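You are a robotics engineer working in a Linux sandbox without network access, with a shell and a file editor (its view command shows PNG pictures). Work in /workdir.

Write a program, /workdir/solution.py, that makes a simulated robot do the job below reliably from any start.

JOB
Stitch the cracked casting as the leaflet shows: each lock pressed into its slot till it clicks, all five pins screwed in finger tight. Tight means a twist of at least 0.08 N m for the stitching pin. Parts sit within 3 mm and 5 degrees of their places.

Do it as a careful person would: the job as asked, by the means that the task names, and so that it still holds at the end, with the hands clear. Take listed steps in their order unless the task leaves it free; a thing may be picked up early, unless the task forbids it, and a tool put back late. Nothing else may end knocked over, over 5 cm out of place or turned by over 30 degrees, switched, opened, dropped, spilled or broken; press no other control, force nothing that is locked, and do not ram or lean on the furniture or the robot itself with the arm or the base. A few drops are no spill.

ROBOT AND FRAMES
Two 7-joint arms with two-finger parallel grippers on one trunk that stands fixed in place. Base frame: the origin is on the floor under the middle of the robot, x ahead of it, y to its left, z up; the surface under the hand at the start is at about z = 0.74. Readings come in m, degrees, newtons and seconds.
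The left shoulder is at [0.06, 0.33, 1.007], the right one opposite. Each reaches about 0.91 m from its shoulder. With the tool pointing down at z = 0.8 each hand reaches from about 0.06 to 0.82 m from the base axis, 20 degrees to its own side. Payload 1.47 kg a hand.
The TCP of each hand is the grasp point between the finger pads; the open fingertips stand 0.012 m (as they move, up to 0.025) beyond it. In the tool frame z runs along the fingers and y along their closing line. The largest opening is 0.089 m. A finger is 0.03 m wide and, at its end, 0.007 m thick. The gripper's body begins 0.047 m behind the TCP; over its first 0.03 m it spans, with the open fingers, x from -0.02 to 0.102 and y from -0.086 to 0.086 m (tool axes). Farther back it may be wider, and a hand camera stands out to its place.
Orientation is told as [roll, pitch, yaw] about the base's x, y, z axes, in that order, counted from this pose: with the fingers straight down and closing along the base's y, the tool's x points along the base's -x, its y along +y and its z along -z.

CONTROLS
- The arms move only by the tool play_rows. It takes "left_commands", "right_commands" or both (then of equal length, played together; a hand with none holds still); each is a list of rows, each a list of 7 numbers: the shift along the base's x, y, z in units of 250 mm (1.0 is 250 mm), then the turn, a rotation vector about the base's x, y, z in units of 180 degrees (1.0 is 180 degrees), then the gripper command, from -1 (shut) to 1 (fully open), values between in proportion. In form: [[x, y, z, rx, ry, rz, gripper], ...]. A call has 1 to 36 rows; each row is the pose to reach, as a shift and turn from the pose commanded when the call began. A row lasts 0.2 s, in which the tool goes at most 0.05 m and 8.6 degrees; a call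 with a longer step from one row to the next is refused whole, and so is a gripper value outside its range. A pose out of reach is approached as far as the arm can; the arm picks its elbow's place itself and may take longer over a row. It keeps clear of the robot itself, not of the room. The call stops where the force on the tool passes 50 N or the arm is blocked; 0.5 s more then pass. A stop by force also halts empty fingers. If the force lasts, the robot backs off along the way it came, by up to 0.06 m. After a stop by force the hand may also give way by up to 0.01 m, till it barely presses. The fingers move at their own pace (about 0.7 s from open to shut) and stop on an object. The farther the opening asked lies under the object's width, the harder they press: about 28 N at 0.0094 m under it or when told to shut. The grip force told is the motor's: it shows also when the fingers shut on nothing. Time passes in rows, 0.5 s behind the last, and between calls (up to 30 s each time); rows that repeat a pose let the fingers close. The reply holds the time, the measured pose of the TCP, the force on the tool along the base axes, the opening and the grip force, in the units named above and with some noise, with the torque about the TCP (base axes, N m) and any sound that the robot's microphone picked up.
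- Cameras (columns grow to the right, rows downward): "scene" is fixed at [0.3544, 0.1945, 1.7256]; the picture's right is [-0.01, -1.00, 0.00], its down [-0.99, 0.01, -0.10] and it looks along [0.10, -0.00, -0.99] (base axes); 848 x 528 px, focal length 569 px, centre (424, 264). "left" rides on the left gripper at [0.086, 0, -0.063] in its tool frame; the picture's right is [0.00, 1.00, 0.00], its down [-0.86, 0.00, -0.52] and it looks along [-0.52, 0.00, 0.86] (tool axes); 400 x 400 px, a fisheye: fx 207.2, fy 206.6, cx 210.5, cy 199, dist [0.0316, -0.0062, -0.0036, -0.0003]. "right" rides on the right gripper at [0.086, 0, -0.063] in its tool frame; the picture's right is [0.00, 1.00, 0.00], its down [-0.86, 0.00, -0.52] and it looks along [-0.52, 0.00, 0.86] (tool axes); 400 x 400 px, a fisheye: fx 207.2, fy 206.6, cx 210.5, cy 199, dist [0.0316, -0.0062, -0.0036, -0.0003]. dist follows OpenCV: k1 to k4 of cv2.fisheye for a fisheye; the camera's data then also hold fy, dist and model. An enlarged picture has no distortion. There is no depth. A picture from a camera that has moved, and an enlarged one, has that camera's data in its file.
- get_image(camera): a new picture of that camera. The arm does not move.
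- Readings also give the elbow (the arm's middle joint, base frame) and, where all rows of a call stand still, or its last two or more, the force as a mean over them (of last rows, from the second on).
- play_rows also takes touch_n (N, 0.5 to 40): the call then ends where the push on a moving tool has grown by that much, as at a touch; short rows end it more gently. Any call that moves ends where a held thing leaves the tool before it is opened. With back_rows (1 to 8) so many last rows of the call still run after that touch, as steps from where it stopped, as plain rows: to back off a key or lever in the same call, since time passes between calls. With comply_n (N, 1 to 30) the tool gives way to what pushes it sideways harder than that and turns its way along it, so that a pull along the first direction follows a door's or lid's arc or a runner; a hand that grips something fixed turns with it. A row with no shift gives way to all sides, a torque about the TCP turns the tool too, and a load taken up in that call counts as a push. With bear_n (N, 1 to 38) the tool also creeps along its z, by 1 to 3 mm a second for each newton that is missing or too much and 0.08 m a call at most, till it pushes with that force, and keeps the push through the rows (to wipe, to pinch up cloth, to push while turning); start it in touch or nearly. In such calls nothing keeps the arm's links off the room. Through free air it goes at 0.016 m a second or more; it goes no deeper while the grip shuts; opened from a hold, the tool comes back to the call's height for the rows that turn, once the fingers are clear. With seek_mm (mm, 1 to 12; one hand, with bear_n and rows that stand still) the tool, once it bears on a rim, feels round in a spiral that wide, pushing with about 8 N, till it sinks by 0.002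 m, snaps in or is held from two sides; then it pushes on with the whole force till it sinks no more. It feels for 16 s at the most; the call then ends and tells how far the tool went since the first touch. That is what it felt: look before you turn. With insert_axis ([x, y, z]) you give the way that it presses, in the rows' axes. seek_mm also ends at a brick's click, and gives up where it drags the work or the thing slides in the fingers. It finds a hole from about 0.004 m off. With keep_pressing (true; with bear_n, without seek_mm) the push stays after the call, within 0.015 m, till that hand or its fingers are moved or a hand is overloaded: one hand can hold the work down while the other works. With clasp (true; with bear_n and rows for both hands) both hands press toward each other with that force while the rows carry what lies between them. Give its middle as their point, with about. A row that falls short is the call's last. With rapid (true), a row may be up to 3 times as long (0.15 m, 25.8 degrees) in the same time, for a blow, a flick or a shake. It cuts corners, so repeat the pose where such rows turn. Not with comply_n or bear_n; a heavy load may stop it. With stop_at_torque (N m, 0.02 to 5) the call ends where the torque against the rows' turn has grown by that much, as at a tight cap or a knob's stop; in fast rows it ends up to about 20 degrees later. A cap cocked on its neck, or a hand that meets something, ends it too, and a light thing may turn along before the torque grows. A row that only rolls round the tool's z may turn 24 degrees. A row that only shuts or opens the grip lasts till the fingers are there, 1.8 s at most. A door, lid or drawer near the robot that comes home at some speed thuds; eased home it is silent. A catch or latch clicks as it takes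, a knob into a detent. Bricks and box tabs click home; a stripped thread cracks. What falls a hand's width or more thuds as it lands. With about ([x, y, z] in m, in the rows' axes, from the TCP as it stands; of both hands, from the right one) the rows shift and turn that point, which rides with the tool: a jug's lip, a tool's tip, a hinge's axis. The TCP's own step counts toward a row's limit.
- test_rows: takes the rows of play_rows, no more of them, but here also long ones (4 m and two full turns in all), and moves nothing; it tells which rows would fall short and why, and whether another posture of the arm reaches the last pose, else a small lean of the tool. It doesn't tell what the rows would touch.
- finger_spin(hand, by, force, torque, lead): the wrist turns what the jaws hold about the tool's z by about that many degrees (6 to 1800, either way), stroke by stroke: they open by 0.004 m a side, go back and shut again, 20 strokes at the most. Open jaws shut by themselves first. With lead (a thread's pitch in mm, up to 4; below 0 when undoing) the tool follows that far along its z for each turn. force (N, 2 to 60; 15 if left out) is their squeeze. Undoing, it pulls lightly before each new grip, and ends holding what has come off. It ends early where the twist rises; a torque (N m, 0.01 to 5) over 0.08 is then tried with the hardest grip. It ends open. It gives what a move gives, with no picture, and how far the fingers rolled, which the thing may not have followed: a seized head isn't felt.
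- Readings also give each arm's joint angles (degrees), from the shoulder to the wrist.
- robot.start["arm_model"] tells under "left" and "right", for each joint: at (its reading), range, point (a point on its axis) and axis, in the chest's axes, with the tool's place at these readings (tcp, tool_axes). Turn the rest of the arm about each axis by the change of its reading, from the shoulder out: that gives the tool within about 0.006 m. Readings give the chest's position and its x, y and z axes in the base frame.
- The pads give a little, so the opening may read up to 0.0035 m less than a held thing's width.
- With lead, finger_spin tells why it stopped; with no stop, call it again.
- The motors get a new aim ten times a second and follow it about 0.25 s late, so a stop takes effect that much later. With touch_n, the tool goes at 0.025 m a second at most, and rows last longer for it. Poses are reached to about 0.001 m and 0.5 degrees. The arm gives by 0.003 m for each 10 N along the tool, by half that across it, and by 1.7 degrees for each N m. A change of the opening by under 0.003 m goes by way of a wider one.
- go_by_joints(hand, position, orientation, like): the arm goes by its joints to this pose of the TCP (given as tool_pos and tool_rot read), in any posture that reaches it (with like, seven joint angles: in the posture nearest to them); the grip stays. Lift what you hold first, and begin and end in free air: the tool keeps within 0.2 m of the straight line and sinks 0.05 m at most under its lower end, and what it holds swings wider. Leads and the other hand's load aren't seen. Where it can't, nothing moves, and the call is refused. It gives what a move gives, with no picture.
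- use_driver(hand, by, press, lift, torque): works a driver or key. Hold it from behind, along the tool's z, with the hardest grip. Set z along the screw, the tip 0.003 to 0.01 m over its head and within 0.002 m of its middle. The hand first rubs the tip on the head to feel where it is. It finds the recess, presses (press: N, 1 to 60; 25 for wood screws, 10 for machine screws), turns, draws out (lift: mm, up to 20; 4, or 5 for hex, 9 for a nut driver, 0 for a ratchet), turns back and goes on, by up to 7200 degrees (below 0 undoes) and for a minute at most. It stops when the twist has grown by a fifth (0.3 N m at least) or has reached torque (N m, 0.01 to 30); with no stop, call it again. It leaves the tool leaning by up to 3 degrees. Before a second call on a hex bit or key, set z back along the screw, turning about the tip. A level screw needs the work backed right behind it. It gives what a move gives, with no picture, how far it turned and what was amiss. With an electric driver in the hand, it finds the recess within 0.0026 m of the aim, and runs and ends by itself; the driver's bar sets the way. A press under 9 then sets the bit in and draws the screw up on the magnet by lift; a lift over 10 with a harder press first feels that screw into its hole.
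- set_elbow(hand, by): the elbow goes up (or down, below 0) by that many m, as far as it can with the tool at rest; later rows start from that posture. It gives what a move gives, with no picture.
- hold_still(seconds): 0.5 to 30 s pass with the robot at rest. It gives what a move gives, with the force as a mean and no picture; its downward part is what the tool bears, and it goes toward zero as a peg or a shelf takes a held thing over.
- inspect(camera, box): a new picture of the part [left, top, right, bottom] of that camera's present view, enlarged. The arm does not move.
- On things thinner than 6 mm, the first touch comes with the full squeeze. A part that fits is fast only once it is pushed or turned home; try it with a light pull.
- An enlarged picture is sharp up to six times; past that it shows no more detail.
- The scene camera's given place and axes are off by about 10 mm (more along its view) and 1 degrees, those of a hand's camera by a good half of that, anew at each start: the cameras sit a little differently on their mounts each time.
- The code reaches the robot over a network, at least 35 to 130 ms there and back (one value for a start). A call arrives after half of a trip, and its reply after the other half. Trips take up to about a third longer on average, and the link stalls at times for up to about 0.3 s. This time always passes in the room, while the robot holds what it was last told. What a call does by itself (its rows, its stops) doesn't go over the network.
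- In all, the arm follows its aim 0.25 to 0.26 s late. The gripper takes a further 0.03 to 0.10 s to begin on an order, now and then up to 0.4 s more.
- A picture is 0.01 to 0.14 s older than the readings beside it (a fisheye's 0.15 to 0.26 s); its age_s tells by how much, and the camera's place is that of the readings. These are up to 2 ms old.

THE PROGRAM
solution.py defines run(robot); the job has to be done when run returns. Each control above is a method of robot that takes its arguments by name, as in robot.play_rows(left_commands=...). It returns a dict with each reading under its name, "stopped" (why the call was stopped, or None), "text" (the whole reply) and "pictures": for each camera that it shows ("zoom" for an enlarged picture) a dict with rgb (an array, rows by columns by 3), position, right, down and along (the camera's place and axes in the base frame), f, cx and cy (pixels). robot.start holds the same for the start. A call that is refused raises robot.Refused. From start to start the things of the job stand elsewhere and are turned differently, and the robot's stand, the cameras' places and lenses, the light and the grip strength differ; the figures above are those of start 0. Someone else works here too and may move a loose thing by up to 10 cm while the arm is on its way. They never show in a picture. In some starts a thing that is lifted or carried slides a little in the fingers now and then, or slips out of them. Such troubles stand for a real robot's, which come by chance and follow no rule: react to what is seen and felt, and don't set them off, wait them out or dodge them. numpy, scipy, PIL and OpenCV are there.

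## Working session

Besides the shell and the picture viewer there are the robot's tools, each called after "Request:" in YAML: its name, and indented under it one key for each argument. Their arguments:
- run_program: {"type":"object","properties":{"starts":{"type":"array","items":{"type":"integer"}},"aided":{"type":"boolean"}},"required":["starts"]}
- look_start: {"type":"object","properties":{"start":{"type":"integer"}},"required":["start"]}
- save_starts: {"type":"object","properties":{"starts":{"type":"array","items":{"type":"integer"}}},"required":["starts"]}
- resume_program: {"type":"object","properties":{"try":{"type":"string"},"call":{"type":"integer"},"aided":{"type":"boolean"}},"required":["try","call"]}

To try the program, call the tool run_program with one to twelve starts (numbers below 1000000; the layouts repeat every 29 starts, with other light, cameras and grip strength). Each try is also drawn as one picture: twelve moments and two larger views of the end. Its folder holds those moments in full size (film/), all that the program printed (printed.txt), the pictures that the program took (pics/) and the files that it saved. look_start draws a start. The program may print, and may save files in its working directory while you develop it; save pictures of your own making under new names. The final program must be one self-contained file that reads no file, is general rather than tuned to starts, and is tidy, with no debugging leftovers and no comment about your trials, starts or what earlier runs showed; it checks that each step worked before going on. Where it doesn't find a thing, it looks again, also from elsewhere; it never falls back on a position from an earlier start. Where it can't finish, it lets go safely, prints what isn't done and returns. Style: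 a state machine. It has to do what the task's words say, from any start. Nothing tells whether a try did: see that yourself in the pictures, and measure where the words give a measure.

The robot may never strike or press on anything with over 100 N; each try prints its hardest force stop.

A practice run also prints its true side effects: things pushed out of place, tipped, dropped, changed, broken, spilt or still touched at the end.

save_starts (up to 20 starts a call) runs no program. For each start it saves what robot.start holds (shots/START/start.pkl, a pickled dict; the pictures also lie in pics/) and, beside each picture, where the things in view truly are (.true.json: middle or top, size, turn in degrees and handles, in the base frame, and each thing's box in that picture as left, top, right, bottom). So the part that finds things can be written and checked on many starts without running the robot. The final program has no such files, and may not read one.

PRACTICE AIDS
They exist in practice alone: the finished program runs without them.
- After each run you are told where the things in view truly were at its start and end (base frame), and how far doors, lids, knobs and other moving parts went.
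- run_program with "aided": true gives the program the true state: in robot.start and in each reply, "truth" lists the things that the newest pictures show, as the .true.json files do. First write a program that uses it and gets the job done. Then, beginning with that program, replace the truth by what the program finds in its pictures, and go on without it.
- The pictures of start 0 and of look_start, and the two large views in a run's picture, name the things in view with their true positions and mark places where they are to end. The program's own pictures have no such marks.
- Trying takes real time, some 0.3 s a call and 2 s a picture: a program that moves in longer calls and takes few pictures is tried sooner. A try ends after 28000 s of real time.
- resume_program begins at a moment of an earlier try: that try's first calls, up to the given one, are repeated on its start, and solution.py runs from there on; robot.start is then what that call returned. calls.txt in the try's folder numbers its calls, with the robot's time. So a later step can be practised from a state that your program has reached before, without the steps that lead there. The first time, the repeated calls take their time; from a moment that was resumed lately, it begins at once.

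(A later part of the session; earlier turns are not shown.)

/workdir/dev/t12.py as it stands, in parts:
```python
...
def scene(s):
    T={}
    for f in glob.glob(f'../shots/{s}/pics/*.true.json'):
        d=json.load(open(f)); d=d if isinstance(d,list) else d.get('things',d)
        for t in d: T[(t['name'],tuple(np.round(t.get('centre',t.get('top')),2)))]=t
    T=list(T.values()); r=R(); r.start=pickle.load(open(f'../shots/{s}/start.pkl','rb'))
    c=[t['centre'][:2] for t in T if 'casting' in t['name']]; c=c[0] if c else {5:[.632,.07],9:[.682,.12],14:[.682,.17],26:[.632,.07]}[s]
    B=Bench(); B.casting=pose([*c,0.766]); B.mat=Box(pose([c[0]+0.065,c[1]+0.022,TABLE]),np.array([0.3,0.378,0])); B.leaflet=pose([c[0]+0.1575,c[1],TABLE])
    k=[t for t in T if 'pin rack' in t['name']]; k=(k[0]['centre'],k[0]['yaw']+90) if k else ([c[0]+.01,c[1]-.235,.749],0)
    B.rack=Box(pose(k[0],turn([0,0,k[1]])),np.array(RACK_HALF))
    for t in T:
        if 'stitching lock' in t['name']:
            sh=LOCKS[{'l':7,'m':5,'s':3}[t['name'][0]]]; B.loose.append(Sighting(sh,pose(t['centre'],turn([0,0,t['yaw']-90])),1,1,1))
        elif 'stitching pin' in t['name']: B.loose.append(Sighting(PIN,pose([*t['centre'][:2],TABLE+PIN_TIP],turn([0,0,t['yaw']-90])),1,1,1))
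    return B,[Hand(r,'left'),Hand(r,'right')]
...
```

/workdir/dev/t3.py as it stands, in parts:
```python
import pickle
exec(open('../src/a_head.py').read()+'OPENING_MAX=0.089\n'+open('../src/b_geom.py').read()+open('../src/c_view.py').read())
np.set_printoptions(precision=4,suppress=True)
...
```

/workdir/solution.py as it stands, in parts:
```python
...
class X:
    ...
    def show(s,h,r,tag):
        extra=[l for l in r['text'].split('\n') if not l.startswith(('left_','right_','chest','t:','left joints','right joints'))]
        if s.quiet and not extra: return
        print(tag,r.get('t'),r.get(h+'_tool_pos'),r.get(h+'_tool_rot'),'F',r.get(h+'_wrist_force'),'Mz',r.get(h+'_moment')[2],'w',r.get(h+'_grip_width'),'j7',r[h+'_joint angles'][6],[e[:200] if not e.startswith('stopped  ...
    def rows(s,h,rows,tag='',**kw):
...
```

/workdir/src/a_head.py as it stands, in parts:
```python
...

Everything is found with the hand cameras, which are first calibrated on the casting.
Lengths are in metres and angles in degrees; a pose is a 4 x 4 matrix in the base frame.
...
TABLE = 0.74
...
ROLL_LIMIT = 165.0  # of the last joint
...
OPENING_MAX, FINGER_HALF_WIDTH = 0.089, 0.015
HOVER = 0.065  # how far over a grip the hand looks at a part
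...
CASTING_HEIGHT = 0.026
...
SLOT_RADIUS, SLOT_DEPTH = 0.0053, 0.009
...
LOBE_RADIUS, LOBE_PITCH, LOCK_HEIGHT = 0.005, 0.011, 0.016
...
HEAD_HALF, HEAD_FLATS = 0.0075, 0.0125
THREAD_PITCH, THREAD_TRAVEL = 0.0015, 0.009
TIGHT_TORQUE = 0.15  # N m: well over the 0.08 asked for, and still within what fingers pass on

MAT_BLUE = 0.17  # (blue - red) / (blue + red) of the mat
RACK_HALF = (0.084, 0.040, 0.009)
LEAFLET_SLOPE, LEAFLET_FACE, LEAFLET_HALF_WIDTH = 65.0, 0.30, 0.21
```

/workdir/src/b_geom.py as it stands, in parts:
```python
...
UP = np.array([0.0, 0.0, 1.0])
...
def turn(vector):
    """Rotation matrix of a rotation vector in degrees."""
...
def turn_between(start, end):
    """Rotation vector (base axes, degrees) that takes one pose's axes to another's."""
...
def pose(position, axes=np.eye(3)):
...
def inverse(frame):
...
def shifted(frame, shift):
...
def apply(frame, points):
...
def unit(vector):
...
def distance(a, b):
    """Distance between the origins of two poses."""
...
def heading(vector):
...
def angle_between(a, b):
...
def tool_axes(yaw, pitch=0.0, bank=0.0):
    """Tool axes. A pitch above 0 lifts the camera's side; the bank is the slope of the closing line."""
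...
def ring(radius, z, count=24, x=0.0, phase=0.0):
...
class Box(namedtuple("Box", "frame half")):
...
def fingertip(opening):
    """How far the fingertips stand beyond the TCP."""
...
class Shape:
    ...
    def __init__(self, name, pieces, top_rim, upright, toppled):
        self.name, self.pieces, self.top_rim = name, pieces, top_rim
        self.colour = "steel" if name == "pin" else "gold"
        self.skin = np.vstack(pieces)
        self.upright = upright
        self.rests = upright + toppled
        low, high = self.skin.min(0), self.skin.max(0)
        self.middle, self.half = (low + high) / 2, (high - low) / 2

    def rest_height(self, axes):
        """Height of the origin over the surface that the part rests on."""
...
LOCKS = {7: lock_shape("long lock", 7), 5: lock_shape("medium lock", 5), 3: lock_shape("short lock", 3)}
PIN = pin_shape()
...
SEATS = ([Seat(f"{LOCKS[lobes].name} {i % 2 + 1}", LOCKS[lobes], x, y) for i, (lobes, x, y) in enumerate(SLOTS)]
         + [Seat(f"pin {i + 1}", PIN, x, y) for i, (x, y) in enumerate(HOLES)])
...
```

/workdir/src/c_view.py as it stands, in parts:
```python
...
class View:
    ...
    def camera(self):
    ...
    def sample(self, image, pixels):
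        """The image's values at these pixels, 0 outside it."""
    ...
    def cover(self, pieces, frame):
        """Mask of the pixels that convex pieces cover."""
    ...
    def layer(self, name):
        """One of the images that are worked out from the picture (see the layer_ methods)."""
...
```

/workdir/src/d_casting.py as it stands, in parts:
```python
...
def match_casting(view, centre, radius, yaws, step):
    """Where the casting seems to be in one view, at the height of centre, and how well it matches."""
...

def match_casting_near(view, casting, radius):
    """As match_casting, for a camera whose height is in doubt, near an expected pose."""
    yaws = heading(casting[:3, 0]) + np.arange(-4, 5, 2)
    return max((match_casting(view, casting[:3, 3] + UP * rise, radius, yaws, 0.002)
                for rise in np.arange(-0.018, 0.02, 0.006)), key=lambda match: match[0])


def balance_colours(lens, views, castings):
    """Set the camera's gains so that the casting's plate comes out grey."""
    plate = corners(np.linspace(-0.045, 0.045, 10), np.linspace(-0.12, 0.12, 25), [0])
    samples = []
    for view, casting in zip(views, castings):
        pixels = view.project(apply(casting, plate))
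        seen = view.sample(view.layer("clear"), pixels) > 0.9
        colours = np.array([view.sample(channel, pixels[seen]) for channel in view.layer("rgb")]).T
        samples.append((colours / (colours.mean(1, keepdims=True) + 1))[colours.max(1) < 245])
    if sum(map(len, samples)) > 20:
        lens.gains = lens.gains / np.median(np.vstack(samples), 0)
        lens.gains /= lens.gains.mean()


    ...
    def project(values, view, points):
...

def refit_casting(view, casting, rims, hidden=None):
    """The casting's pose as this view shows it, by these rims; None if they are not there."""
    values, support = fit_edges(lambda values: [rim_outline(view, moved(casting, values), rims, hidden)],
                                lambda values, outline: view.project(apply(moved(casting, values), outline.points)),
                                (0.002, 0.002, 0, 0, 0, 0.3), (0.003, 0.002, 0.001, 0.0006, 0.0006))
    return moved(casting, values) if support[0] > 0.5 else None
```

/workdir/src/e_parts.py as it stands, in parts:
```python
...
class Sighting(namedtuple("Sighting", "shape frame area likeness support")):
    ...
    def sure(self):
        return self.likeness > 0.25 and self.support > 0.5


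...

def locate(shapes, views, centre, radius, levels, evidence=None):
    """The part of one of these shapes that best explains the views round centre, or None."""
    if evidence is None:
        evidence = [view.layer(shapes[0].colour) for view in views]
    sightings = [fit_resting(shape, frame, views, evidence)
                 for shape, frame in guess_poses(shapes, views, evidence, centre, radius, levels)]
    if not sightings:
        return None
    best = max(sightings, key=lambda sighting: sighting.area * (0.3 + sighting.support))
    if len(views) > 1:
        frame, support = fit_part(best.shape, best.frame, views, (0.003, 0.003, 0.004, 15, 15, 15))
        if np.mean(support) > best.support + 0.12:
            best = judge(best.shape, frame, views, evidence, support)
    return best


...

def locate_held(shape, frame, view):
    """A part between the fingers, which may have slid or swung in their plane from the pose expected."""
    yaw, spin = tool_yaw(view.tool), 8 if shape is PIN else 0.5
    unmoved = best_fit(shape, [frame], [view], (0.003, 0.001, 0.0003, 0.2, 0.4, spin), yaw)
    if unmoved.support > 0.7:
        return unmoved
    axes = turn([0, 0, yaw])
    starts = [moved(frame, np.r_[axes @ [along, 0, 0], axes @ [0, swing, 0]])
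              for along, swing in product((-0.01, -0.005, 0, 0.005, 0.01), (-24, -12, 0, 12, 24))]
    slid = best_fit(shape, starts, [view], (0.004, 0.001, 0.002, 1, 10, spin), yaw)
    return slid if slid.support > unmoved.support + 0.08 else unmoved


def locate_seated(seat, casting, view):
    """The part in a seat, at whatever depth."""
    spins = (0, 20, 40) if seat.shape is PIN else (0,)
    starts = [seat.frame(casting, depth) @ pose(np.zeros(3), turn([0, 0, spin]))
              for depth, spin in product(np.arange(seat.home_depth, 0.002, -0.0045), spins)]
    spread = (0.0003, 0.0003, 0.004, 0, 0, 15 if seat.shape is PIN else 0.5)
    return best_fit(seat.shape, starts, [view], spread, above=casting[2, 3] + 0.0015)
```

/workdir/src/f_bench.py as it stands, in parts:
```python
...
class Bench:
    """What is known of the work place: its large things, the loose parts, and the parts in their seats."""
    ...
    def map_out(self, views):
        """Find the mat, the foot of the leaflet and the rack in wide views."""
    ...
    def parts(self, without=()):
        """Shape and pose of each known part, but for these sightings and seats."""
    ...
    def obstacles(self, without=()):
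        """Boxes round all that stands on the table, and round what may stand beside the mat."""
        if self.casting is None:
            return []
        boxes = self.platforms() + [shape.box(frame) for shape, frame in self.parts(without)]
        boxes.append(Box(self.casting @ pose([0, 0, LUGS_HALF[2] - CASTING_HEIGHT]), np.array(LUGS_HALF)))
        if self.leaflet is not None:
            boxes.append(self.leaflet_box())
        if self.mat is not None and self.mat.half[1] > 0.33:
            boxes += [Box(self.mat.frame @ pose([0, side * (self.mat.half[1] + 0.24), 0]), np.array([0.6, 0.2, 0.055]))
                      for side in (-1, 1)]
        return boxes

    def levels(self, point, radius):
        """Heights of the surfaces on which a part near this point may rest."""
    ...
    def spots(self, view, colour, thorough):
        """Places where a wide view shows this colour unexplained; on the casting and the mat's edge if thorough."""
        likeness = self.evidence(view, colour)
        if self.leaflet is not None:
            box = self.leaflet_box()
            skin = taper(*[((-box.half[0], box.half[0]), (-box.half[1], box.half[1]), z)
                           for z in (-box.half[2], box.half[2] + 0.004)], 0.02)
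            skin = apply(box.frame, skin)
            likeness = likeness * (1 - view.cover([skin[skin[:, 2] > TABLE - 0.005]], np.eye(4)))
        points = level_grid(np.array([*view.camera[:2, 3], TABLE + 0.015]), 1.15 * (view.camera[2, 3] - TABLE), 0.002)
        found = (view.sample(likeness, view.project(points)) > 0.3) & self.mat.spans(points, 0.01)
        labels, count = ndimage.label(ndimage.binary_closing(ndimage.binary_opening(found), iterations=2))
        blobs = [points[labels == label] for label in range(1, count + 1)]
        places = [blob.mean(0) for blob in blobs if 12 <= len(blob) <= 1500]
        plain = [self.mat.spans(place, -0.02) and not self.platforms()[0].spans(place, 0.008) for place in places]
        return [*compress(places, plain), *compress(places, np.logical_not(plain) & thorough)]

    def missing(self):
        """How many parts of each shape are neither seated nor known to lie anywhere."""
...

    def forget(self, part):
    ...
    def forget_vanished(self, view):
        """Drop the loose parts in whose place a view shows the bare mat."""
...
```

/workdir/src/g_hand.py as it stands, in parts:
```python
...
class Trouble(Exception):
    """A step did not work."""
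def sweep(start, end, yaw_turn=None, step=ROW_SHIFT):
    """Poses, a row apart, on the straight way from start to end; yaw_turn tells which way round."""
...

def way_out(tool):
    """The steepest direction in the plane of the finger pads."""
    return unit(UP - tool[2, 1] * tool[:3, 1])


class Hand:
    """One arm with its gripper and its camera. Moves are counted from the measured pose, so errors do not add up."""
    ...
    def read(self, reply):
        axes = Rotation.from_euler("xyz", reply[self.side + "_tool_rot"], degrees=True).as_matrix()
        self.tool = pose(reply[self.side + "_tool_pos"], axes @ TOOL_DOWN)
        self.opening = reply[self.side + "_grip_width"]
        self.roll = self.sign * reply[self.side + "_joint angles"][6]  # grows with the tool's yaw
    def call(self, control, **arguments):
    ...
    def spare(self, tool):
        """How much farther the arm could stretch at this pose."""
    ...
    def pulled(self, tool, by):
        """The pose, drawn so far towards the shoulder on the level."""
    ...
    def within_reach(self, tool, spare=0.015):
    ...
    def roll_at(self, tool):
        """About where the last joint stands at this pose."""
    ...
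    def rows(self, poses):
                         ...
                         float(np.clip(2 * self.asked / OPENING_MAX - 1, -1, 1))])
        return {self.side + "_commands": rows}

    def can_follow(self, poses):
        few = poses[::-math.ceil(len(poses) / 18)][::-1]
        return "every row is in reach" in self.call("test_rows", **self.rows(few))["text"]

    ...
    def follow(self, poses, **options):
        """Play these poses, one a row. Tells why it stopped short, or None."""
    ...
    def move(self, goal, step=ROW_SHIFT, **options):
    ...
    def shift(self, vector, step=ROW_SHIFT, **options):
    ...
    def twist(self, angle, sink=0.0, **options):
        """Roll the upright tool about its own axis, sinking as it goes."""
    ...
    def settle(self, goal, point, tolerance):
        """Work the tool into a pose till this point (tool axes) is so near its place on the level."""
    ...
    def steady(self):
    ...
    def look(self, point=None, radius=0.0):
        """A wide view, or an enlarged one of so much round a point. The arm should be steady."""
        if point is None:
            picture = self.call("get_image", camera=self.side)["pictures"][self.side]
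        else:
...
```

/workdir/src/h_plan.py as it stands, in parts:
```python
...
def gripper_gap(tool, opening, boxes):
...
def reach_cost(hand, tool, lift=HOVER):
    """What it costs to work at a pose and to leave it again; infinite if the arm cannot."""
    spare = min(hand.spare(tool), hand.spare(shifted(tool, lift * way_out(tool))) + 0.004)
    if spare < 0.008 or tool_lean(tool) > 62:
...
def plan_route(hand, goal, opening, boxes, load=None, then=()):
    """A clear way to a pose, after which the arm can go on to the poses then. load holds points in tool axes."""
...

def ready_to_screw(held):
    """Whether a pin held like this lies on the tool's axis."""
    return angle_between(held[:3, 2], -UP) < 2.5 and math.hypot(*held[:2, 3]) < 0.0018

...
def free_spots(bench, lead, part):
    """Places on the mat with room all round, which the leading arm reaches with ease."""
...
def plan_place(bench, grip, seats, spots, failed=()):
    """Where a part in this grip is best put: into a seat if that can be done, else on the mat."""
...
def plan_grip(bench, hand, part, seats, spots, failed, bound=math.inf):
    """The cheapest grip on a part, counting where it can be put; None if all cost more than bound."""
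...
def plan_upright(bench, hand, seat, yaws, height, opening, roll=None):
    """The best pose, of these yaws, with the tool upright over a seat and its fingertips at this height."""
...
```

View /workdir/v/m.png

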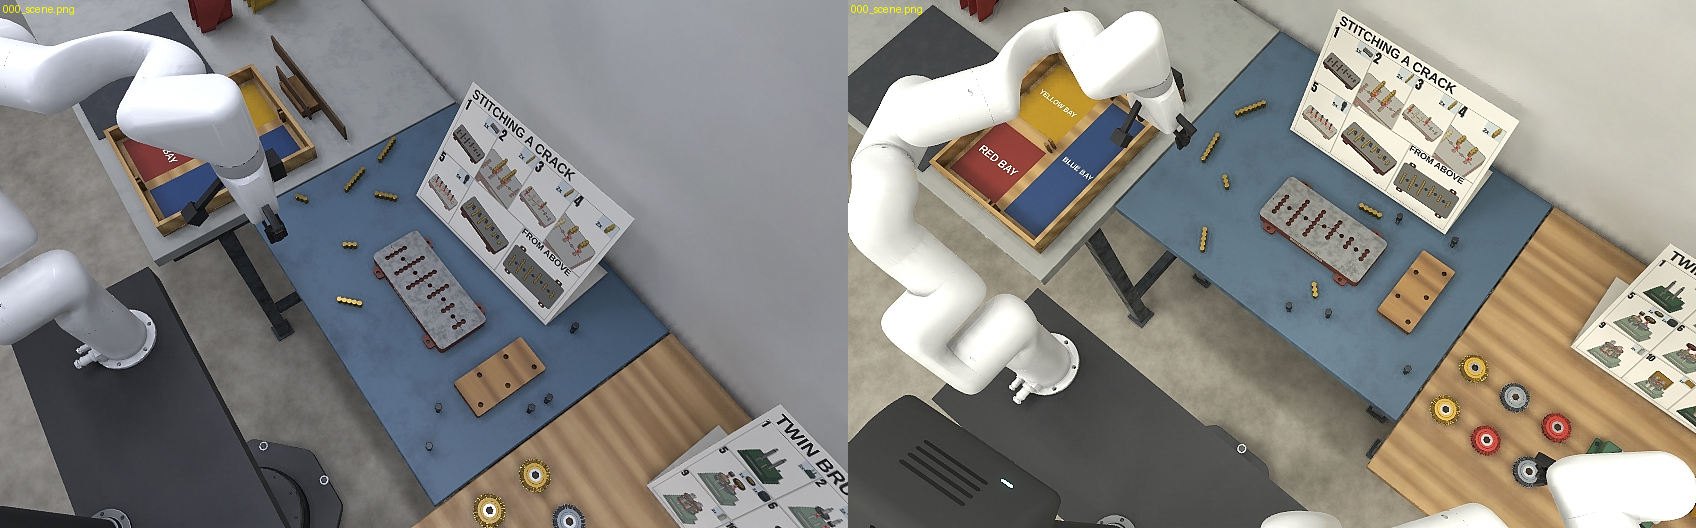

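```bash
cd /workdir && python3 - <<'E'
def sub(f,a,b):
    s=open(f).read(); assert a in s,(f,a); open(f,'w').write(s.replace(a,b))
sub('src/f_bench.py','''                      for side in (-1, 1)]
        return boxes''','''                      for side in (-1, 1)]
        if self.mat is not None and self.mat.half[0] > 0.28:
            boxes.append(Box(self.mat.frame @ pose([self.mat.half[0] + 0.1, 0, 0]), np.array([0.1, 1.0, 1.0])))
        return boxes''')
sub('src/f_bench.py','and round what may stand beside the mat.','what may stand beside the mat, and the wall behind it.')
sub('src/f_bench.py','''        places = [blob.mean(0) for blob in blobs if 12 <= len(blob) <= 1500]
''','''        around = ring(0.045 if colour == "gold" else 0.02, 0.0)
        places = [blob.mean(0) for blob in blobs if 12 <= len(blob) <= 1500
                  and view.sample(view.layer("clear"), view.project(blob.mean(0) + around)).mean() > 0.85]
''')
sub('src/f_bench.py','''    def missing(self):''','''    def sight(self, colour, views, centre, radius, without=()):
        """The part of this colour that the views show round centre, or None."""
        evidence = [self.evidence(view, colour, without) for view in views]
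        shapes = [shape for shape in (PIN, *LOCKS.values()) if shape.colour == colour]
        part = locate(shapes, views, evidence, centre, radius, self.levels(centre, radius))
        return part if part is not None and part.sure else None

    def missing(self):''')
sub('src/e_parts.py','''def locate(shapes, views, centre, radius, levels, evidence=None):
    """The part of one of these shapes that best explains the views round centre, or None."""
    if evidence is None:
        evidence = [view.layer(shapes[0].colour) for view in views]
''','''def locate(shapes, views, evidence, centre, radius, levels):
    """The part of one of these shapes that best explains the views round centre, or None."""
''')
sub('src/e_parts.py','''        return self.likeness > 0.25 and self.support > 0.5
''','''        return self.likeness > 0.3 and self.support > 0.5

    @property
    def middle(self):
        return apply(self.frame, self.shape.middle)

    @property
    def stands_on_mat(self):
        return self.frame[2, 2] > 0.999 and abs(self.middle[2] - self.shape.half[2] - TABLE) < 0.0015
''')
sub('src/b_geom.py','''        self.middle, self.half = (low + high) / 2, (high - low) / 2
''','''        self.middle, self.half = (low + high) / 2, (high - low) / 2
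        self.foot, self.radius = np.array([0, 0, low[2]]), float(np.linalg.norm(self.half))
''')
sub('src/h_plan.py','return angle_between(held[:3, 2], -UP) < 2.5 and','return angle_between(held[:3, 2], -UP) < 0.5 and')
sub('src/h_plan.py','''def ready_to_screw(held):''','''def straightened(shape, held):
    """A part's pose in the tool, set along the tool's axis if it is that within what can be seen."""
    axis = np.sign(held[2, 2]) * UP
    if angle_between(held[:3, 2], axis) > 1.5:
        return held
    axes = turn(np.degrees(np.cross(held[:3, 2], axis))) @ held[:3, :3]
    return pose(apply(held, shape.foot) - axes @ shape.foot, axes)


def ready_to_screw(held):''')
sub('dev/t12.py','14:[.682,.17]','14:[.632,.07]')
E
cat > src/i_job.py <<'E'


# ---------------------------------------------------------------------------- the job

class State(Enum):
    MAKE_ROOM = auto()
    FIND_CASTING = auto()
    CALIBRATE = auto()
    SEARCH = auto()
    CHOOSE = auto()
    EXAMINE = auto()
    PICK = auto()
    CARRY = auto()
    ALIGN = auto()
    INSERT = auto()
    SET_DOWN = auto()
    PRESS = auto()
    REGRIP = auto()
    SCREW = auto()
    VERIFY = auto()
    RECOVER = auto()
    LEAVE = auto()
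    END = auto()


class Job:
    """The state machine. Each state is the method of its name, which returns the next state."""

    def __init__(self, robot):
        self.hands = [Hand(robot, "left"), Hand(robot, "right")]
        self.hand = self.lead = self.hands[0]  # the one at work, and the one nearer to the casting
        self.bench = Bench()
        self.grip = self.place = self.seat = None  # the part in work, where it goes, and the seat in work
        self.aim = None  # the casting's pose as the last picture of the held part showed it
        self.holding = False
        self.lost_at = None  # where a part was last known to be before it went astray
        self.failed, self.tries, self.confirmed = [], Counter(), set()

    def run(self):
        state = State.MAKE_ROOM
        while state is not State.END:
            try:
                state = getattr(self, state.name.lower())()
            except (Trouble, ArithmeticError, ValueError, cv2.error) as trouble:
                print(f"{state.name}: {trouble}")
                self.tries["troubles"] += 1
                if state is State.LEAVE:
                    state = State.END
                else:
                    state = State.RECOVER if self.tries["troubles"] < TROUBLES_MAX else State.LEAVE
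        left = [seat.name for seat in SEATS if seat not in self.bench.done]
        print("Not done: " + ", ".join(left) if left else "All six locks are pressed in and all five pins are tight.")

    # Moves that several states make

    def count(self, what):
        self.tries[what] += 1
        return self.tries[what]

    def check_hold(self):
        if self.holding and self.hand.opening < 0.55 * min(self.grip.width, HEAD_FLATS):
            self.holding, self.lost_at = False, self.hand.tool[:3, 3]
            raise Trouble(f"the {self.grip.part.shape.name} has slipped out")

    def travel(self, goal, opening=None, then=()):
        """Go to a pose through free air; unless given, the fingers stay as they are."""
        hand = self.hand
        load = apply(self.grip.held, self.grip.part.shape.skin) if self.holding else None
        width = round(hand.opening if opening is None else opening, 3)
        route = plan_route(hand, goal, width, self.bench.obstacles(), load, then)
        hand.asked = hand.asked if opening is None else opening
        stopped = hand.follow(route)
        self.check_hold()
        if distance(hand.tool, goal) > 0.015 or np.linalg.norm(turn_between(hand.tool, goal)) > 6:
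            raise Trouble(f"the {hand.side} hand did not arrive ({stopped})")

    def withdraw(self, height):
        self.hand.move(self.hand.within_reach(lifted(self.hand.tool, height), 0.002), 0.02)
        self.check_hold()

    def let_go(self):
        if self.hand.asked < self.hand.opening - 0.002:
            self.hand.grip(min(self.hand.opening + 0.01, OPENING_MAX))
        self.holding = False

    def close_on(self, tool, width, name):
        """Come down on a pose with open fingers, and shut them on something of this width."""
        hand = self.hand
        above = lifted(tool, max((hand.tool - tool)[2, 3] - 0.004, 0.0))
        stopped = hand.follow(sweep(hand.tool, above, step=0.005) + sweep(above, tool, step=0.005), touch_n=6)
        if stopped and distance(hand.tool, tool) > 0.0025:
            raise Trouble(f"the fingers met something on their way to the {name}")
        if not stopped:
            hand.settle(tool, np.zeros(3), 0.0009)
        hand.grip(0.0)
        if not width - 0.004 < hand.opening < width + 0.0035:
            raise Trouble(f"the fingers shut to {1000 * hand.opening:.0f} mm, not on the {name}")

    def park(self):
        self.travel(pose([0.33, 0.5 * self.hand.sign, 1.05], tool_axes(-90 * self.hand.sign)))

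    def take_hand(self, hand):
        if hand is not self.hand:
            self.park()
            self.hand = hand

    def overview(self, spot, side, height=0.25):
        """A wide view from over a spot, with the camera on the gripper's left (1) or right (-1)."""
        hand = self.hand
        tool = hand.within_reach(pose([spot[0], spot[1] - 0.075 * side, TABLE + height], tool_axes(-90 * side, 10)))
        for _ in range(10):
            if gripper_gap(tool, OPENING_MAX, self.bench.obstacles()) < 0.02:
                tool = hand.pulled(tool, 0.02)
        self.travel(tool, OPENING_MAX)
        hand.steady()
        return hand.look()

    def open_seats(self):
        """The empty seats of the leaflet's present step."""
        shape = next(seat.shape for seat in SEATS if seat not in self.bench.done)
        return [seat for seat in SEATS if seat.shape is shape and seat not in self.bench.filled]

    def plan_fetch(self, hand, part, bound=math.inf):
        spots = free_spots(self.bench, self.lead, part)
        return plan_grip(self.bench, hand, part, self.open_seats(), spots, self.failed, bound)

    # Finding things

    def make_room(self):
        self.hand = self.hands[1]
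        self.park()
        self.hand = self.lead
        return State.FIND_CASTING

    def find_casting(self):
        bench, top = self.bench, TABLE + CASTING_HEIGHT
        for x, y in ((0.55, 0.22), (0.55, 0.0), (0.55, 0.45), (0.42, 0.15)):
            view = self.overview((x, y * self.hand.sign), self.hand.sign)
            score, casting = match_casting(view, np.array([*view.camera[:2, 3], top]), 0.3, range(0, 360, 6), 0.003)
            if score > 0.45:
                near = self.overview((min(casting[0, 3], 0.62), casting[1, 3] + 0.05 * self.hand.sign), self.hand.sign)
                score, casting = match_casting(near, casting[:3, 3], 0.04, heading(casting[:3, 0]) + np.arange(-5, 6), 0.002)
                if score > 0.5:
                    bench.casting = casting
                    self.lead = min(self.hands, key=lambda hand: np.linalg.norm(casting[:3, 3] - hand.shoulder))
                    balance_colours(self.hand.lens, [near], [casting])
                    bench.map_out([view, near])
                    return State.CALIBRATE
        self.take_hand(self.hands[self.hand is self.hands[0]])
        raise Trouble("the casting is not to be seen")

    def calibrate(self):
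        """Fit the camera's mount to close views of the casting from several sides."""
        hand, bench, views = self.hand, self.bench, []
        extra = 17 * (self.count(("calibrate", hand.side)) - 1)
        for yaw, pitch, along in ((-90, 0, 0.05), (180, 0, 0.06), (180, -15, 0), (180, 20, 0), (180, 0, -0.06), (90, 0, -0.05)):
            target = bench.casting[:3, 3] + [0, along * hand.sign, 0]
            axes = tool_axes(hand.sign * (yaw + extra), pitch)
            tool = hand.within_reach(pose(target - 0.1 * axes[:, 2], axes))
            if gripper_gap(tool, 0.06, bench.obstacles()) > 0.015 and abs(hand.roll_at(tool)) < 150:
                self.travel(tool, 0.06)
                hand.steady()
                views.append(hand.look(target, 0.08))
        known = any(other.lens.calibrated for other in self.hands)
        casting = calibrate(hand.lens, views, bench.casting, 0.0003 if known else 0.012)
        if casting is None:
            raise Trouble(f"the {hand.side} camera's views of the casting do not agree")
        bench.casting = bench.casting if known else casting
        return State.CHOOSE if known else State.SEARCH

    def stations(self):
        """Where to look from, in turn: hand, spot, the camera's side, height, and whether to be thorough."""
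        centre, lead, sign = self.bench.casting[:2, 3], self.lead, self.lead.sign
        other = self.hands[lead is self.hands[0]]
        if self.lost_at is not None:
            for side in (self.hand.sign, -self.hand.sign):
                yield self.hand, self.lost_at[:2], side, 0.19, True
        for x, y in ((-0.02, -0.22), (-0.02, 0.02), (-0.02, 0.27)):
            yield lead, centre + [x, y * sign], sign * (1 if y > -0.1 else -1), 0.25, False
        for x, y in ((0.1, 0.3), (-0.14, 0.28), (-0.14, 0.0), (0.06, 0.03), (-0.14, -0.24)):
            yield lead, centre + [x, y * sign], sign * (1 if y > 0.01 else -1), 0.2, True
        for x, y in ((0.1, -0.28), (-0.1, -0.25), (0.0, -0.05)):
            yield other, centre + [x, y * sign], -sign, 0.2, True

    def scan(self, view, thorough):
        """Look closely at whatever in a wide view may be a part that is missing."""
        bench = self.bench
        bench.forget_vanished(view)
        for colour, size in (("gold", 0.06), ("steel", 0.035)):
            seen = []
            while any(shape.colour == colour for shape in bench.missing()) and len(seen) < 16:
                spots = [spot for spot in bench.spots(view, colour, thorough)
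                         if all(np.linalg.norm(spot - other) > 0.006 for other in seen)]
                if not spots:
                    break
                seen.append(spots[0])
                part = bench.sight(colour, [self.hand.look(spots[0], size)], spots[0], 0.022)
                if part is not None and all(np.linalg.norm(part.middle - other.middle) > 0.008 for other in bench.loose):
                    bench.loose.append(part)

    def search(self):
        bench, views = self.bench, []
        first = self.count("search") == 1
        for hand, spot, side, height, thorough in self.stations():
            if not bench.missing() and not (first and len(views) < 3):
                break
            self.take_hand(hand)
            if not hand.lens.calibrated:
                self.calibrate()
            views.append(self.overview(spot, side, height))
            bench.map_out(views)
            self.scan(views[-1], thorough)
        self.lost_at = None
        return State.CHOOSE

    def choose(self):
        """Take the leaflet's next step with the hand and the part that make it easiest."""
        bench = self.bench
        if len(bench.done) == len(SEATS):
            return State.LEAVE
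        shape = next(seat.shape for seat in SEATS if seat not in bench.done)
        hands = sorted(self.hands, key=lambda hand: hand is not self.hand)
        unfinished = [(hand, seat) for hand in hands for seat in SEATS if seat in bench.filled - bench.done
                      and reach_cost(hand, pose(seat.frame(bench.casting, -0.02)[:3, 3], tool_axes(180))) < 2]
        best = None
        for hand in hands:
            change = 0 if hand is self.hand else 4 if hand.lens.calibrated else 7
            if best is None and any(other is hand for other, _ in unfinished):
                self.seat = next(seat for other, seat in unfinished if other is hand)
                self.take_hand(hand)
                return State.CALIBRATE if not hand.lens.calibrated else State.REGRIP if shape is PIN else State.PRESS
            for part in bench.loose if self.open_seats() else ():
                if part.shape is shape:
                    grip = self.plan_fetch(hand, part, (math.inf if best is None else best.cost) - change)
                    best = best if grip is None else grip._replace(cost=grip.cost + change)
        if best is None:
            if self.count(("choose", len(bench.done))) > 2:
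                return State.LEAVE
            bench.loose = [part for part in bench.loose if part.shape is not shape]
            return State.SEARCH
        self.grip = best
        self.take_hand(best.hand)
        return State.EXAMINE if best.hand.lens.calibrated else State.CALIBRATE

    def examine(self):
        """Look at the chosen part from over its grip; from a second place too unless it plainly stands there."""
        hand, bench, part = self.hand, self.bench, self.grip.part
        self.failed.append(self.grip.tool)
        self.travel(lifted(self.grip.tool, HOVER), self.grip.opening, [self.grip.tool])
        self.failed.pop()
        hand.steady()
        views = [hand.look(part.middle, part.shape.radius + 0.022)]
        found = bench.sight(part.shape.colour, views, part.middle, 0.016, [part])
        if found is None or not found.stands_on_mat or found.support < 0.62:
            across = hand.tool[:3, 1] * np.sign(hand.tool[:3, 1] @ (hand.shoulder - hand.tool[:3, 3]))
            self.travel(hand.within_reach(shifted(hand.tool, 0.05 * across + 0.02 * UP), 0.008))
            hand.steady()
            views.append(hand.look(part.middle, part.shape.radius + 0.03))
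            found = bench.sight(part.shape.colour, views, part.middle, 0.026, [part])
        bench.forget(part)
        if found is None:
            self.lost_at = part.middle
            raise Trouble(f"the {part.shape.name} is not where it was")
        bench.loose.append(found)
        self.grip = self.plan_fetch(hand, found) if found.shape is part.shape else None
        if self.grip is None:
            raise Trouble(f"the {found.shape.name} here is not to be taken now")
        return State.PICK

    # Bringing a part to its seat

    def pick(self):
        hand, grip, hover = self.hand, self.grip, lifted(self.grip.tool, HOVER)
        self.failed.append(grip.tool)
        if (distance(hand.tool, hover) > 0.012 or np.linalg.norm(turn_between(hand.tool, hover)) > 7
                or abs(hand.opening - grip.opening) > 0.01):
            self.travel(hover, grip.opening, [grip.tool])
        self.bench.forget(grip.part)
        self.lost_at, hand.asked = grip.part.middle, grip.opening
        self.close_on(grip.tool, grip.width, grip.part.shape.name)
        held = pose(apply(inverse(hand.tool) @ grip.tool, grip.held[:3, 3]) * [1, 0, 1], grip.held[:3, :3])
        self.grip, self.holding, self.lost_at = grip._replace(held=held), True, None
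        self.failed.pop()
        self.tries["carry"] = self.tries["insert"] = 0
        self.withdraw(HOVER)
        return State.CARRY

    def plan_onward(self):
        self.grip = self.grip._replace(tool=self.hand.tool)
        seats = self.open_seats() if self.tries["insert"] < 4 and self.tries["carry"] < 5 else []
        spots = free_spots(self.bench, self.lead, self.grip.part)
        self.place = plan_place(self.bench, self.grip, seats, spots, self.failed)
        if self.place is None:
            raise Trouble(f"there is nowhere to put the {self.grip.part.shape.name}")

    def carry(self):
        self.count("carry")
        self.plan_onward()
        place = self.place
        self.failed.append(place.tool)
        self.travel(shifted(place.tool, UP * (0.018 + (place.seat.depth if place.seat else 0))), then=[place.tool])
        self.failed.pop()
        return State.ALIGN

    def align(self):
        """See how the part lies in the fingers, and where the seat is, in one picture."""
        hand, bench, shape, before = self.hand, self.bench, self.grip.part.shape, self.place
        hand.steady()
        self.check_hold()
        expected = hand.tool @ self.grip.held
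        view = hand.look(apply(expected, shape.middle) - 0.01 * UP, shape.radius + 0.02)
        seen = locate_held(shape, expected, view)
        if seen.sure:
            self.grip = self.grip._replace(held=straightened(shape, inverse(view.tool) @ seen.frame))
        self.plan_onward()
        if self.place.seat is not before.seat or np.linalg.norm(turn_between(hand.tool, self.place.tool)) > 25 or (
                math.hypot(*(self.place.tool - hand.tool)[:2, 3]) > 0.025):
            return State.CARRY if self.tries["carry"] < 7 else State.SET_DOWN
        if self.place.seat is None:
            return State.SET_DOWN
        hidden = view.cover(shape.pieces, seen.frame)
        for other, frame in bench.parts():
            hidden |= view.cover(other.pieces, frame)
        rims = [seat.rim for seat in SEATS if seat not in bench.filled]
        casting = refit_casting(view, bench.casting, rims, cv2.dilate(hidden, np.ones((9, 9), np.uint8)))
        self.aim = bench.casting if casting is None else casting
        return State.INSERT

    def depth_of_held(self):
        """How far the held part reaches under the casting's top."""
        lowest = apply(self.hand.tool @ self.grip.held, self.grip.part.shape.skin)[:, 2].min()
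        return self.bench.casting[2, 3] - lowest

    def insert(self):
        """Lower the part into its seat by feel."""
        hand, bench, shape, seat = self.hand, self.bench, self.grip.part.shape, self.place.seat
        attempt = self.count("insert")
        goal = self.aim @ inverse(bench.casting) @ self.place.tool
        foot = apply(self.grip.held, shape.middle) + shape.half[2] * (-UP @ goal[:3, :3])
        entry = bench.casting[2, 3] - apply(goal, foot)[2]
        above = shifted(goal, UP * (entry + 0.003))
        if not hand.move(above, 0.005, touch_n=5):
            hand.settle(above, foot, 0.0005)
            self.check_hold()
            hand.shift(-UP * ((hand.tool - goal)[2, 3] + 0.002 * (shape is PIN)), 0.0009, touch_n=4 if shape is PIN else 10)
        self.check_hold()
        if self.depth_of_held() < 0.003 and attempt > 1:
            hand.follow([hand.tool] * 3, bear_n=8, seek_mm=4, insert_axis=[0.0, 0.0, -1.0])
            self.check_hold()
        depth = self.depth_of_held()
        if depth < 0.003:
            print(f"INSERT: the {shape.name} stopped {1000 * depth:.1f} mm deep")
            frame = shifted(hand.tool @ self.grip.held, UP * (depth - np.clip(depth, 0, 0.0005)))
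            self.grip = self.grip._replace(held=inverse(hand.tool) @ frame)
            hand.shift(UP * 0.01, 0.005)
            return State.ALIGN
        self.seat, self.holding = seat, False
        bench.filled.add(seat)
        hand.clicks = 0
        if shape is PIN and ready_to_screw(self.grip.held):
            return State.SCREW
        self.let_go()
        self.withdraw(0.04 if shape is PIN else 0.02)
        return State.CHOOSE if shape is PIN else State.PRESS

    def set_down(self):
        """Put the held part on the mat, to take it up again in a better grip."""
        hand, part, place = self.hand, self.grip.part, self.place
        if place is not None and place.seat is None and distance(hand.tool, place.tool) < 0.05:
            hand.move(shifted(place.tool, 0.006 * UP), 0.005, touch_n=4) or hand.move(
                shifted(place.tool, -0.0015 * UP), 0.001, touch_n=3)
        else:
            hand.shift(UP * (TABLE - hand.tool[2, 3]), 0.004, touch_n=4)
        self.check_hold()
        self.lost_at = apply(hand.tool @ self.grip.held, part.shape.middle)
        self.let_go()
        self.withdraw(HOVER)
        return State.SEARCH if self.count("set down") < 20 else State.LEAVE

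    # Making a part fast

    def press(self):
        """Press the lock home with the shut fingertips."""
        hand, bench, seat = self.hand, self.bench, self.seat
        attempt, top = self.count(("press", seat)), bench.casting[2, 3] + LOCK_HEIGHT - SLOT_DEPTH
        yaws = heading(bench.casting[:3, 0]) + np.arange(0, 360, 90 if attempt > 2 else 180)
        above = plan_upright(bench, hand, seat, yaws, top + 0.013, 0.0)
        if above is None:
            raise Trouble(f"{seat.name} cannot be reached")
        if distance(hand.tool, above) < 0.015 and np.linalg.norm(turn_between(hand.tool, above)) < 5:
            hand.asked = 0.0
            hand.follow([above] * 3)
        else:
            self.travel(above, 0.0)
        stopped = hand.shift(-UP * 0.027, 0.0015, touch_n=min(14 + 6 * attempt, 34))
        height = hand.tool[2, 3] - fingertip(0.0) - top
        if stopped and abs(height) < 0.0015 and (hand.clicks or attempt > 1):
            self.confirmed.add(seat)
        self.withdraw(HOVER)
        return State.VERIFY

    def see_seat(self):
        """The part in the seat in work as the camera shows it now; where there is none, the seat is empty."""
        seat, casting = self.seat, self.bench.casting
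        self.hand.steady()
        middle = apply(casting, [seat.x, seat.y, 0.012 if seat.shape is PIN else 0.004])
        part = locate_seated(seat, casting, self.hand.look(middle, seat.shape.radius + 0.015))
        if part.sure:
            return part
        if self.count(("unseen", seat)) % 2 == 0:
            self.bench.filled.discard(seat)
            self.confirmed.discard(seat)
            self.lost_at = middle
        raise Trouble(f"{seat.name} does not show in its seat")

    def regrip(self):
        """Take a pin that stands in its hole by two flats, with the tool on its axis."""
        hand, bench, seat = self.hand, self.bench, self.seat
        top = seat.frame(bench.casting, seat.depth)[2, 3] + HEAD_HALF
        start = 130 - 60 * (self.tries["unseen", seat] % 3)
        tool = plan_upright(bench, hand, seat, range(0, 360, 15), top - 0.011, 0.03, start)
        if tool is None:
            raise Trouble(f"{seat.name} cannot be reached")
        self.travel(lifted(tool, 0.055), 0.03, [tool])
        pin = self.see_seat()
        top = min(pin.frame[2, 3] + HEAD_HALF, top)
        tool = plan_upright(bench, hand, seat, heading(pin.frame[:3, 0]) + np.arange(0, 360, 60), top - 0.011, 0.03)
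        if tool is None:
            raise Trouble(f"{seat.name} cannot be reached")
        self.travel(lifted(tool, 0.025))
        self.close_on(tool, HEAD_FLATS, seat.name)
        return State.SCREW

    def screw(self):
        """Run the pin down in long strokes of the wrist, then tighten it."""
        hand, seat = self.hand, self.seat
        lowest = seat.frame(self.bench.casting, seat.home_depth)[2, 3] + HEAD_HALF - 0.0125 + fingertip(HEAD_FLATS)
        if self.count(("screw", seat)) > 5:
            return State.LEAVE
        for _ in range(11):
            angle = min(hand.roll + ROLL_LIMIT, 300.0)
            sink = np.clip(hand.tool[2, 3] - lowest, 0, THREAD_PITCH * angle / 360)
            if hand.twist(-angle, sink, stop_at_torque=0.06):
                break
            hand.grip(0.024)
            hand.twist(60 * min((ROLL_LIMIT - hand.roll) // 60, 5))
            hand.grip(0.0)
            if hand.opening < 0.6 * HEAD_FLATS:
                break
        hand.grip(0.024)
        reply = hand.call("finger_spin", hand=hand.side, by=360, lead=1000 * THREAD_PITCH, torque=TIGHT_TORQUE)
        if "rose to the torque" in reply["text"]:
            self.confirmed.add(seat)
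        hand.grip(0.026)
        self.withdraw(0.055)
        return State.VERIFY

    def verify(self):
        """A part is done when it felt fast and is seen at its depth."""
        seat = self.seat
        rise = self.see_seat().frame[2, 3] - seat.frame(self.bench.casting, seat.home_depth)[2, 3]
        if seat not in self.confirmed or abs(rise) > 0.002:
            raise Trouble(f"{seat.name} is not fast yet, {1000 * rise:.1f} mm over its place")
        self.bench.done.add(seat)
        return State.CHOOSE

    # When something has gone wrong, and at the end

    def get_clear(self):
        """Let go of what is not carried, and rise from the work."""
        if not self.holding:
            self.let_go()
        if self.hand.tool[2, 3] < TABLE + 0.11:
            self.withdraw(TABLE + 0.12 - self.hand.tool[2, 3])

    def recover(self):
        self.get_clear()
        if self.holding:
            return State.CARRY if self.count("carry") < 7 else State.SET_DOWN
        if not self.hand.lens.calibrated:
            return State.CALIBRATE if any(hand.lens.calibrated for hand in self.hands) else State.FIND_CASTING
        return State.SEARCH if self.bench.missing() else State.CHOOSE

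    def leave(self):
        if self.holding:
            self.set_down()
        self.get_clear()
        self.park()
        return State.END


def run(robot):
    Job(robot).run()
E
python3 - <<'E'
def sub(f,a,b):
    s=open(f).read(); assert a in s,(f,a); open(f,'w').write(s.replace(a,b))
sub('/workdir/src/g_hand.py','''def way_out(tool):
    """The steepest direction in the plane of the finger pads."""
    return unit(UP - tool[2, 1] * tool[:3, 1])
''','''def lifted(tool, by):
    """The pose drawn back by so much, as steeply as can be in the plane of the finger pads."""
    return shifted(tool, by * unit(UP - tool[2, 1] * tool[:3, 1]))
''')
sub('/workdir/src/h_plan.py','hand.spare(shifted(tool, lift * way_out(tool)))','hand.spare(lifted(tool, lift))')
sub('/workdir/src/a_head.py','''
MAT_BLUE''','''TROUBLES_MAX = 30

MAT_BLUE''')
sub('/workdir/src/d_casting.py','''        colours = np.array([view.sample(channel, pixels[seen]) for channel in view.layer("rgb")]).T
''','''        colours = np.array([view.sample(np.float32(view.picture["rgb"][..., i]), pixels[seen]) for i in range(3)]).T
''')
sub('/workdir/src/d_casting.py','''        lens.gains = lens.gains / np.median(np.vstack(samples), 0)
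        lens.gains /= lens.gains.mean()
''','''        gains = 1 / np.median(np.vstack(samples), 0)
        lens.gains = gains / gains.mean()
    for view in views:
        view.cache.clear()
''')
sub('/workdir/src/i_job.py','balance_colours(self.hand.lens, [near], [casting])','balance_colours(self.hand.lens, [view, near], [casting, casting])')
E
cat > dev/trace.py <<'E'


# ======================= development tracing (not part of the final file)
import pickle as _pk, time as _tm, traceback as _tb
_LOG = open('log.txt', 'w'); _T = [0.0]; _N = [0]; _OPT = dict(OPTIONS)
def _p(*a):
    print('%7.1f' % _T[0], *a, file=_LOG, flush=True)
def _f(F): return '(%.4f %.4f %.4f|%s)' % (*F[:3, 3], ' '.join('%.1f' % v for v in Rotation.from_matrix(F[:3, :3]).as_euler('xyz', degrees=True)))
def _s(r): return None if r is None else '%s %s like %.2f sup %.2f' % (r.shape.name, _f(r.frame), r.likeness, r.support)
_print = print
def print(*a, **k):
    _print(*a, **k)
    if 'file' not in k: _print('%7.1f' % _T[0], '!!!', *a, file=_LOG, flush=True)
_call = Hand.call; _TRUTH = [None]
def _tcall(self, control, **kw):
    r = _call(self, control, **kw); _T[0] = r.get('t', _T[0]); _N[0] += 1; s = self.side
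    if r.get('truth'): _TRUTH[0] = r['truth']
    extra = [l[:160] for l in r['text'].split('\n') if l and not l.startswith(('left_', 'right_', 'chest', 't:', 'left joints', 'right joints'))]
    if control in ('get_image', 'inspect'): return r
    if control == 'test_rows':
        if 'every row' not in r['text']: _p('   test', extra)
        return r
    n = len(kw.get(s + '_commands', []))
    _p('  ', _N[0], s[0], control[:5], n or '', {k: v for k, v in kw.items() if not k.endswith('commands') and k != 'hand' and k != 'seconds'} or '', r[s + '_tool_pos'], r[s + '_tool_rot'], 'w', r[s + '_grip_width'], 'F', r[s + '_wrist_force'], 'Mz', r[s + '_moment'][2], 'j7 %.0f/%.0f' % (self.roll, self.roll_at(self.tool)), extra or '')
    return r
Hand.call = _tcall
_look = Hand.look; _V = [0]
def _tlook(self, point=None, radius=0.0):
    v = _look(self, point, radius); _V[0] += 1; v.n = _V[0]
    pic = dict(v.picture); pic['rgb'] = cv2.imencode('.png', np.ascontiguousarray(pic['rgb']))[1]
    _pk.dump(dict(pic=pic, tool=v.tool, opening=v.opening, lens=dict(self.lens.__dict__), point=point, side=self.side, truth=_TRUTH[0], state=_STATE[0], t=_T[0]), open('v%03d.pkl' % v.n, 'wb'))
    _p('   look', v.n, 'call', _N[0], None if point is None else np.round(point, 3))
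    return v
Hand.look = _tlook
def _near(r):
    if r is None or not _TRUTH[0]: return ''
    c = [t for t in _TRUTH[0] if 'stitching' in t['name']]
    if not c: return ''
    t = min(c, key=lambda t: np.linalg.norm(t['centre'] - r.middle))
    return 'TRUE %s err %s yaw %s tilt %s' % (t['name'][:6], np.round(1000 * (r.middle - t['centre']), 1), t['yaw'], t['tilt'])
def _wrap(name, show):
    g = globals()[name]
    def w(*a, **k):
        t = _tm.process_time(); r = g(*a, **k); _p('   ' + name, show(r, a), '%.1fs' % (_tm.process_time() - t)); return r
    globals()[name] = w
_wrap('locate', lambda r, a: (_s(r), _near(r)))
_wrap('locate_held', lambda r, a: (_s(r), 'moved', np.round(1000 * (r.frame - a[1])[:3, 3] @ a[2].tool[:3, :3], 1).tolist(), np.round(turn_between(a[1], r.frame) @ a[2].tool[:3, :3], 1).tolist(), _near(r)))
_wrap('locate_seated', lambda r, a: (_s(r), _near(r)))
_wrap('match_casting_near', lambda r, a: round(r[0], 2))
_wrap('refit_casting', lambda r, a: None if r is None else (np.round(1000 * (r - a[1])[:3, 3], 2).tolist(), round(turn_between(a[1], r)[2], 2)))
_wrap('calibrate', lambda r, a: None if r is None else (_f(r), _f(inverse(a[0].given) @ a[0].mount), a[0].gains))
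_STATE = [None]
def _state(name):
    g = getattr(Job, name)
    def w(self):
        _STATE[0] = name; b = self.bench; t = _tm.process_time()
        _p('==', name.upper(), self.hand.side, 'call', _N[0], 'done', len(b.done))
        _pk.dump(dict(casting=b.casting, leaflet=b.leaflet, mat=b.mat and tuple(b.mat), rack=b.rack and tuple(b.rack), loose=[(p.shape.name, p.frame) for p in b.loose], filled=[SEATS.index(s) for s in b.filled], done=[SEATS.index(s) for s in b.done], lenses=[dict(h.lens.__dict__) for h in self.hands], hand=self.hand.side), open('b%04d_%s.pkl' % (_N[0], name), 'wb')) if name in ('choose', 'search', 'recover') else None
        try: r = g(self)
        except Trouble: raise
        except Exception: _p(_tb.format_exc()); raise
        if name in ('search', 'find_casting'): _p('   map', 'casting', _f(b.casting), 'leaflet', b.leaflet is not None and _f(b.leaflet), 'rack', b.rack and _f(b.rack.frame), 'mat', b.mat and (_f(b.mat.frame), b.mat.half), 'missing', [(s.name, n) for s, n in b.missing().items()])
        if name in ('choose', 'examine') and r in (State.EXAMINE, State.PICK):
            G = self.grip; _p('   grip', G.hand.side, _s(G.part), 'cost %.1f width %.4f open %.3f pitch %.0f bank %.0f held' % (G.cost, G.width, G.opening, math.degrees(math.atan2(G.tool[2, 0], -G.tool[2, 2])), math.degrees(math.asin(G.tool[2, 1]))), np.round(1000 * G.held[:3, 3], 1), 'cpu %.1f' % (_tm.process_time() - t))
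        if name in ('carry', 'align') and self.place: _p('   place', self.place.seat and self.place.seat.name, 'cost %.1f' % self.place.cost, _f(self.place.tool))
        if _OPT.get('stop') and eval(_OPT['stop'], globals(), dict(job=self, name=name, b=b)): return State.LEAVE if name != 'leave' else r
        return r
    setattr(Job, name, w)
for _st in State:
    if _st is not State.END: _state(_st.name.lower())
E
cat > dev/build.py <<'E'
"""python3 dev/build.py [final | key=value ... | +extra.py]"""
import sys,glob
src=''.join(open(f).read() for f in sorted(glob.glob('/workdir/src/[a-z]_*.py')))
if sys.argv[1:]!=['final']:
    opt=dict(a.split('=',1) for a in sys.argv[1:] if not a.startswith('+'))
    src+=open('/workdir/dev/trace.py').read().replace('OPTIONS',repr(opt))
    for a in sys.argv[1:]:
        if a.startswith('+'): src+='\n'+open('/workdir/dev/'+a[1:]).read()
compile(src,'solution.py','exec'); open('/workdir/solution.py','w').write(src); print(len(src.splitlines()),'lines')
E
python3 dev/build.py 'stop=len(b.done)>=2'; python3 -m pyflakes solution.py 2>&1 | head
```

```text
1843 lines
python3.13: No module named pyflakes
```

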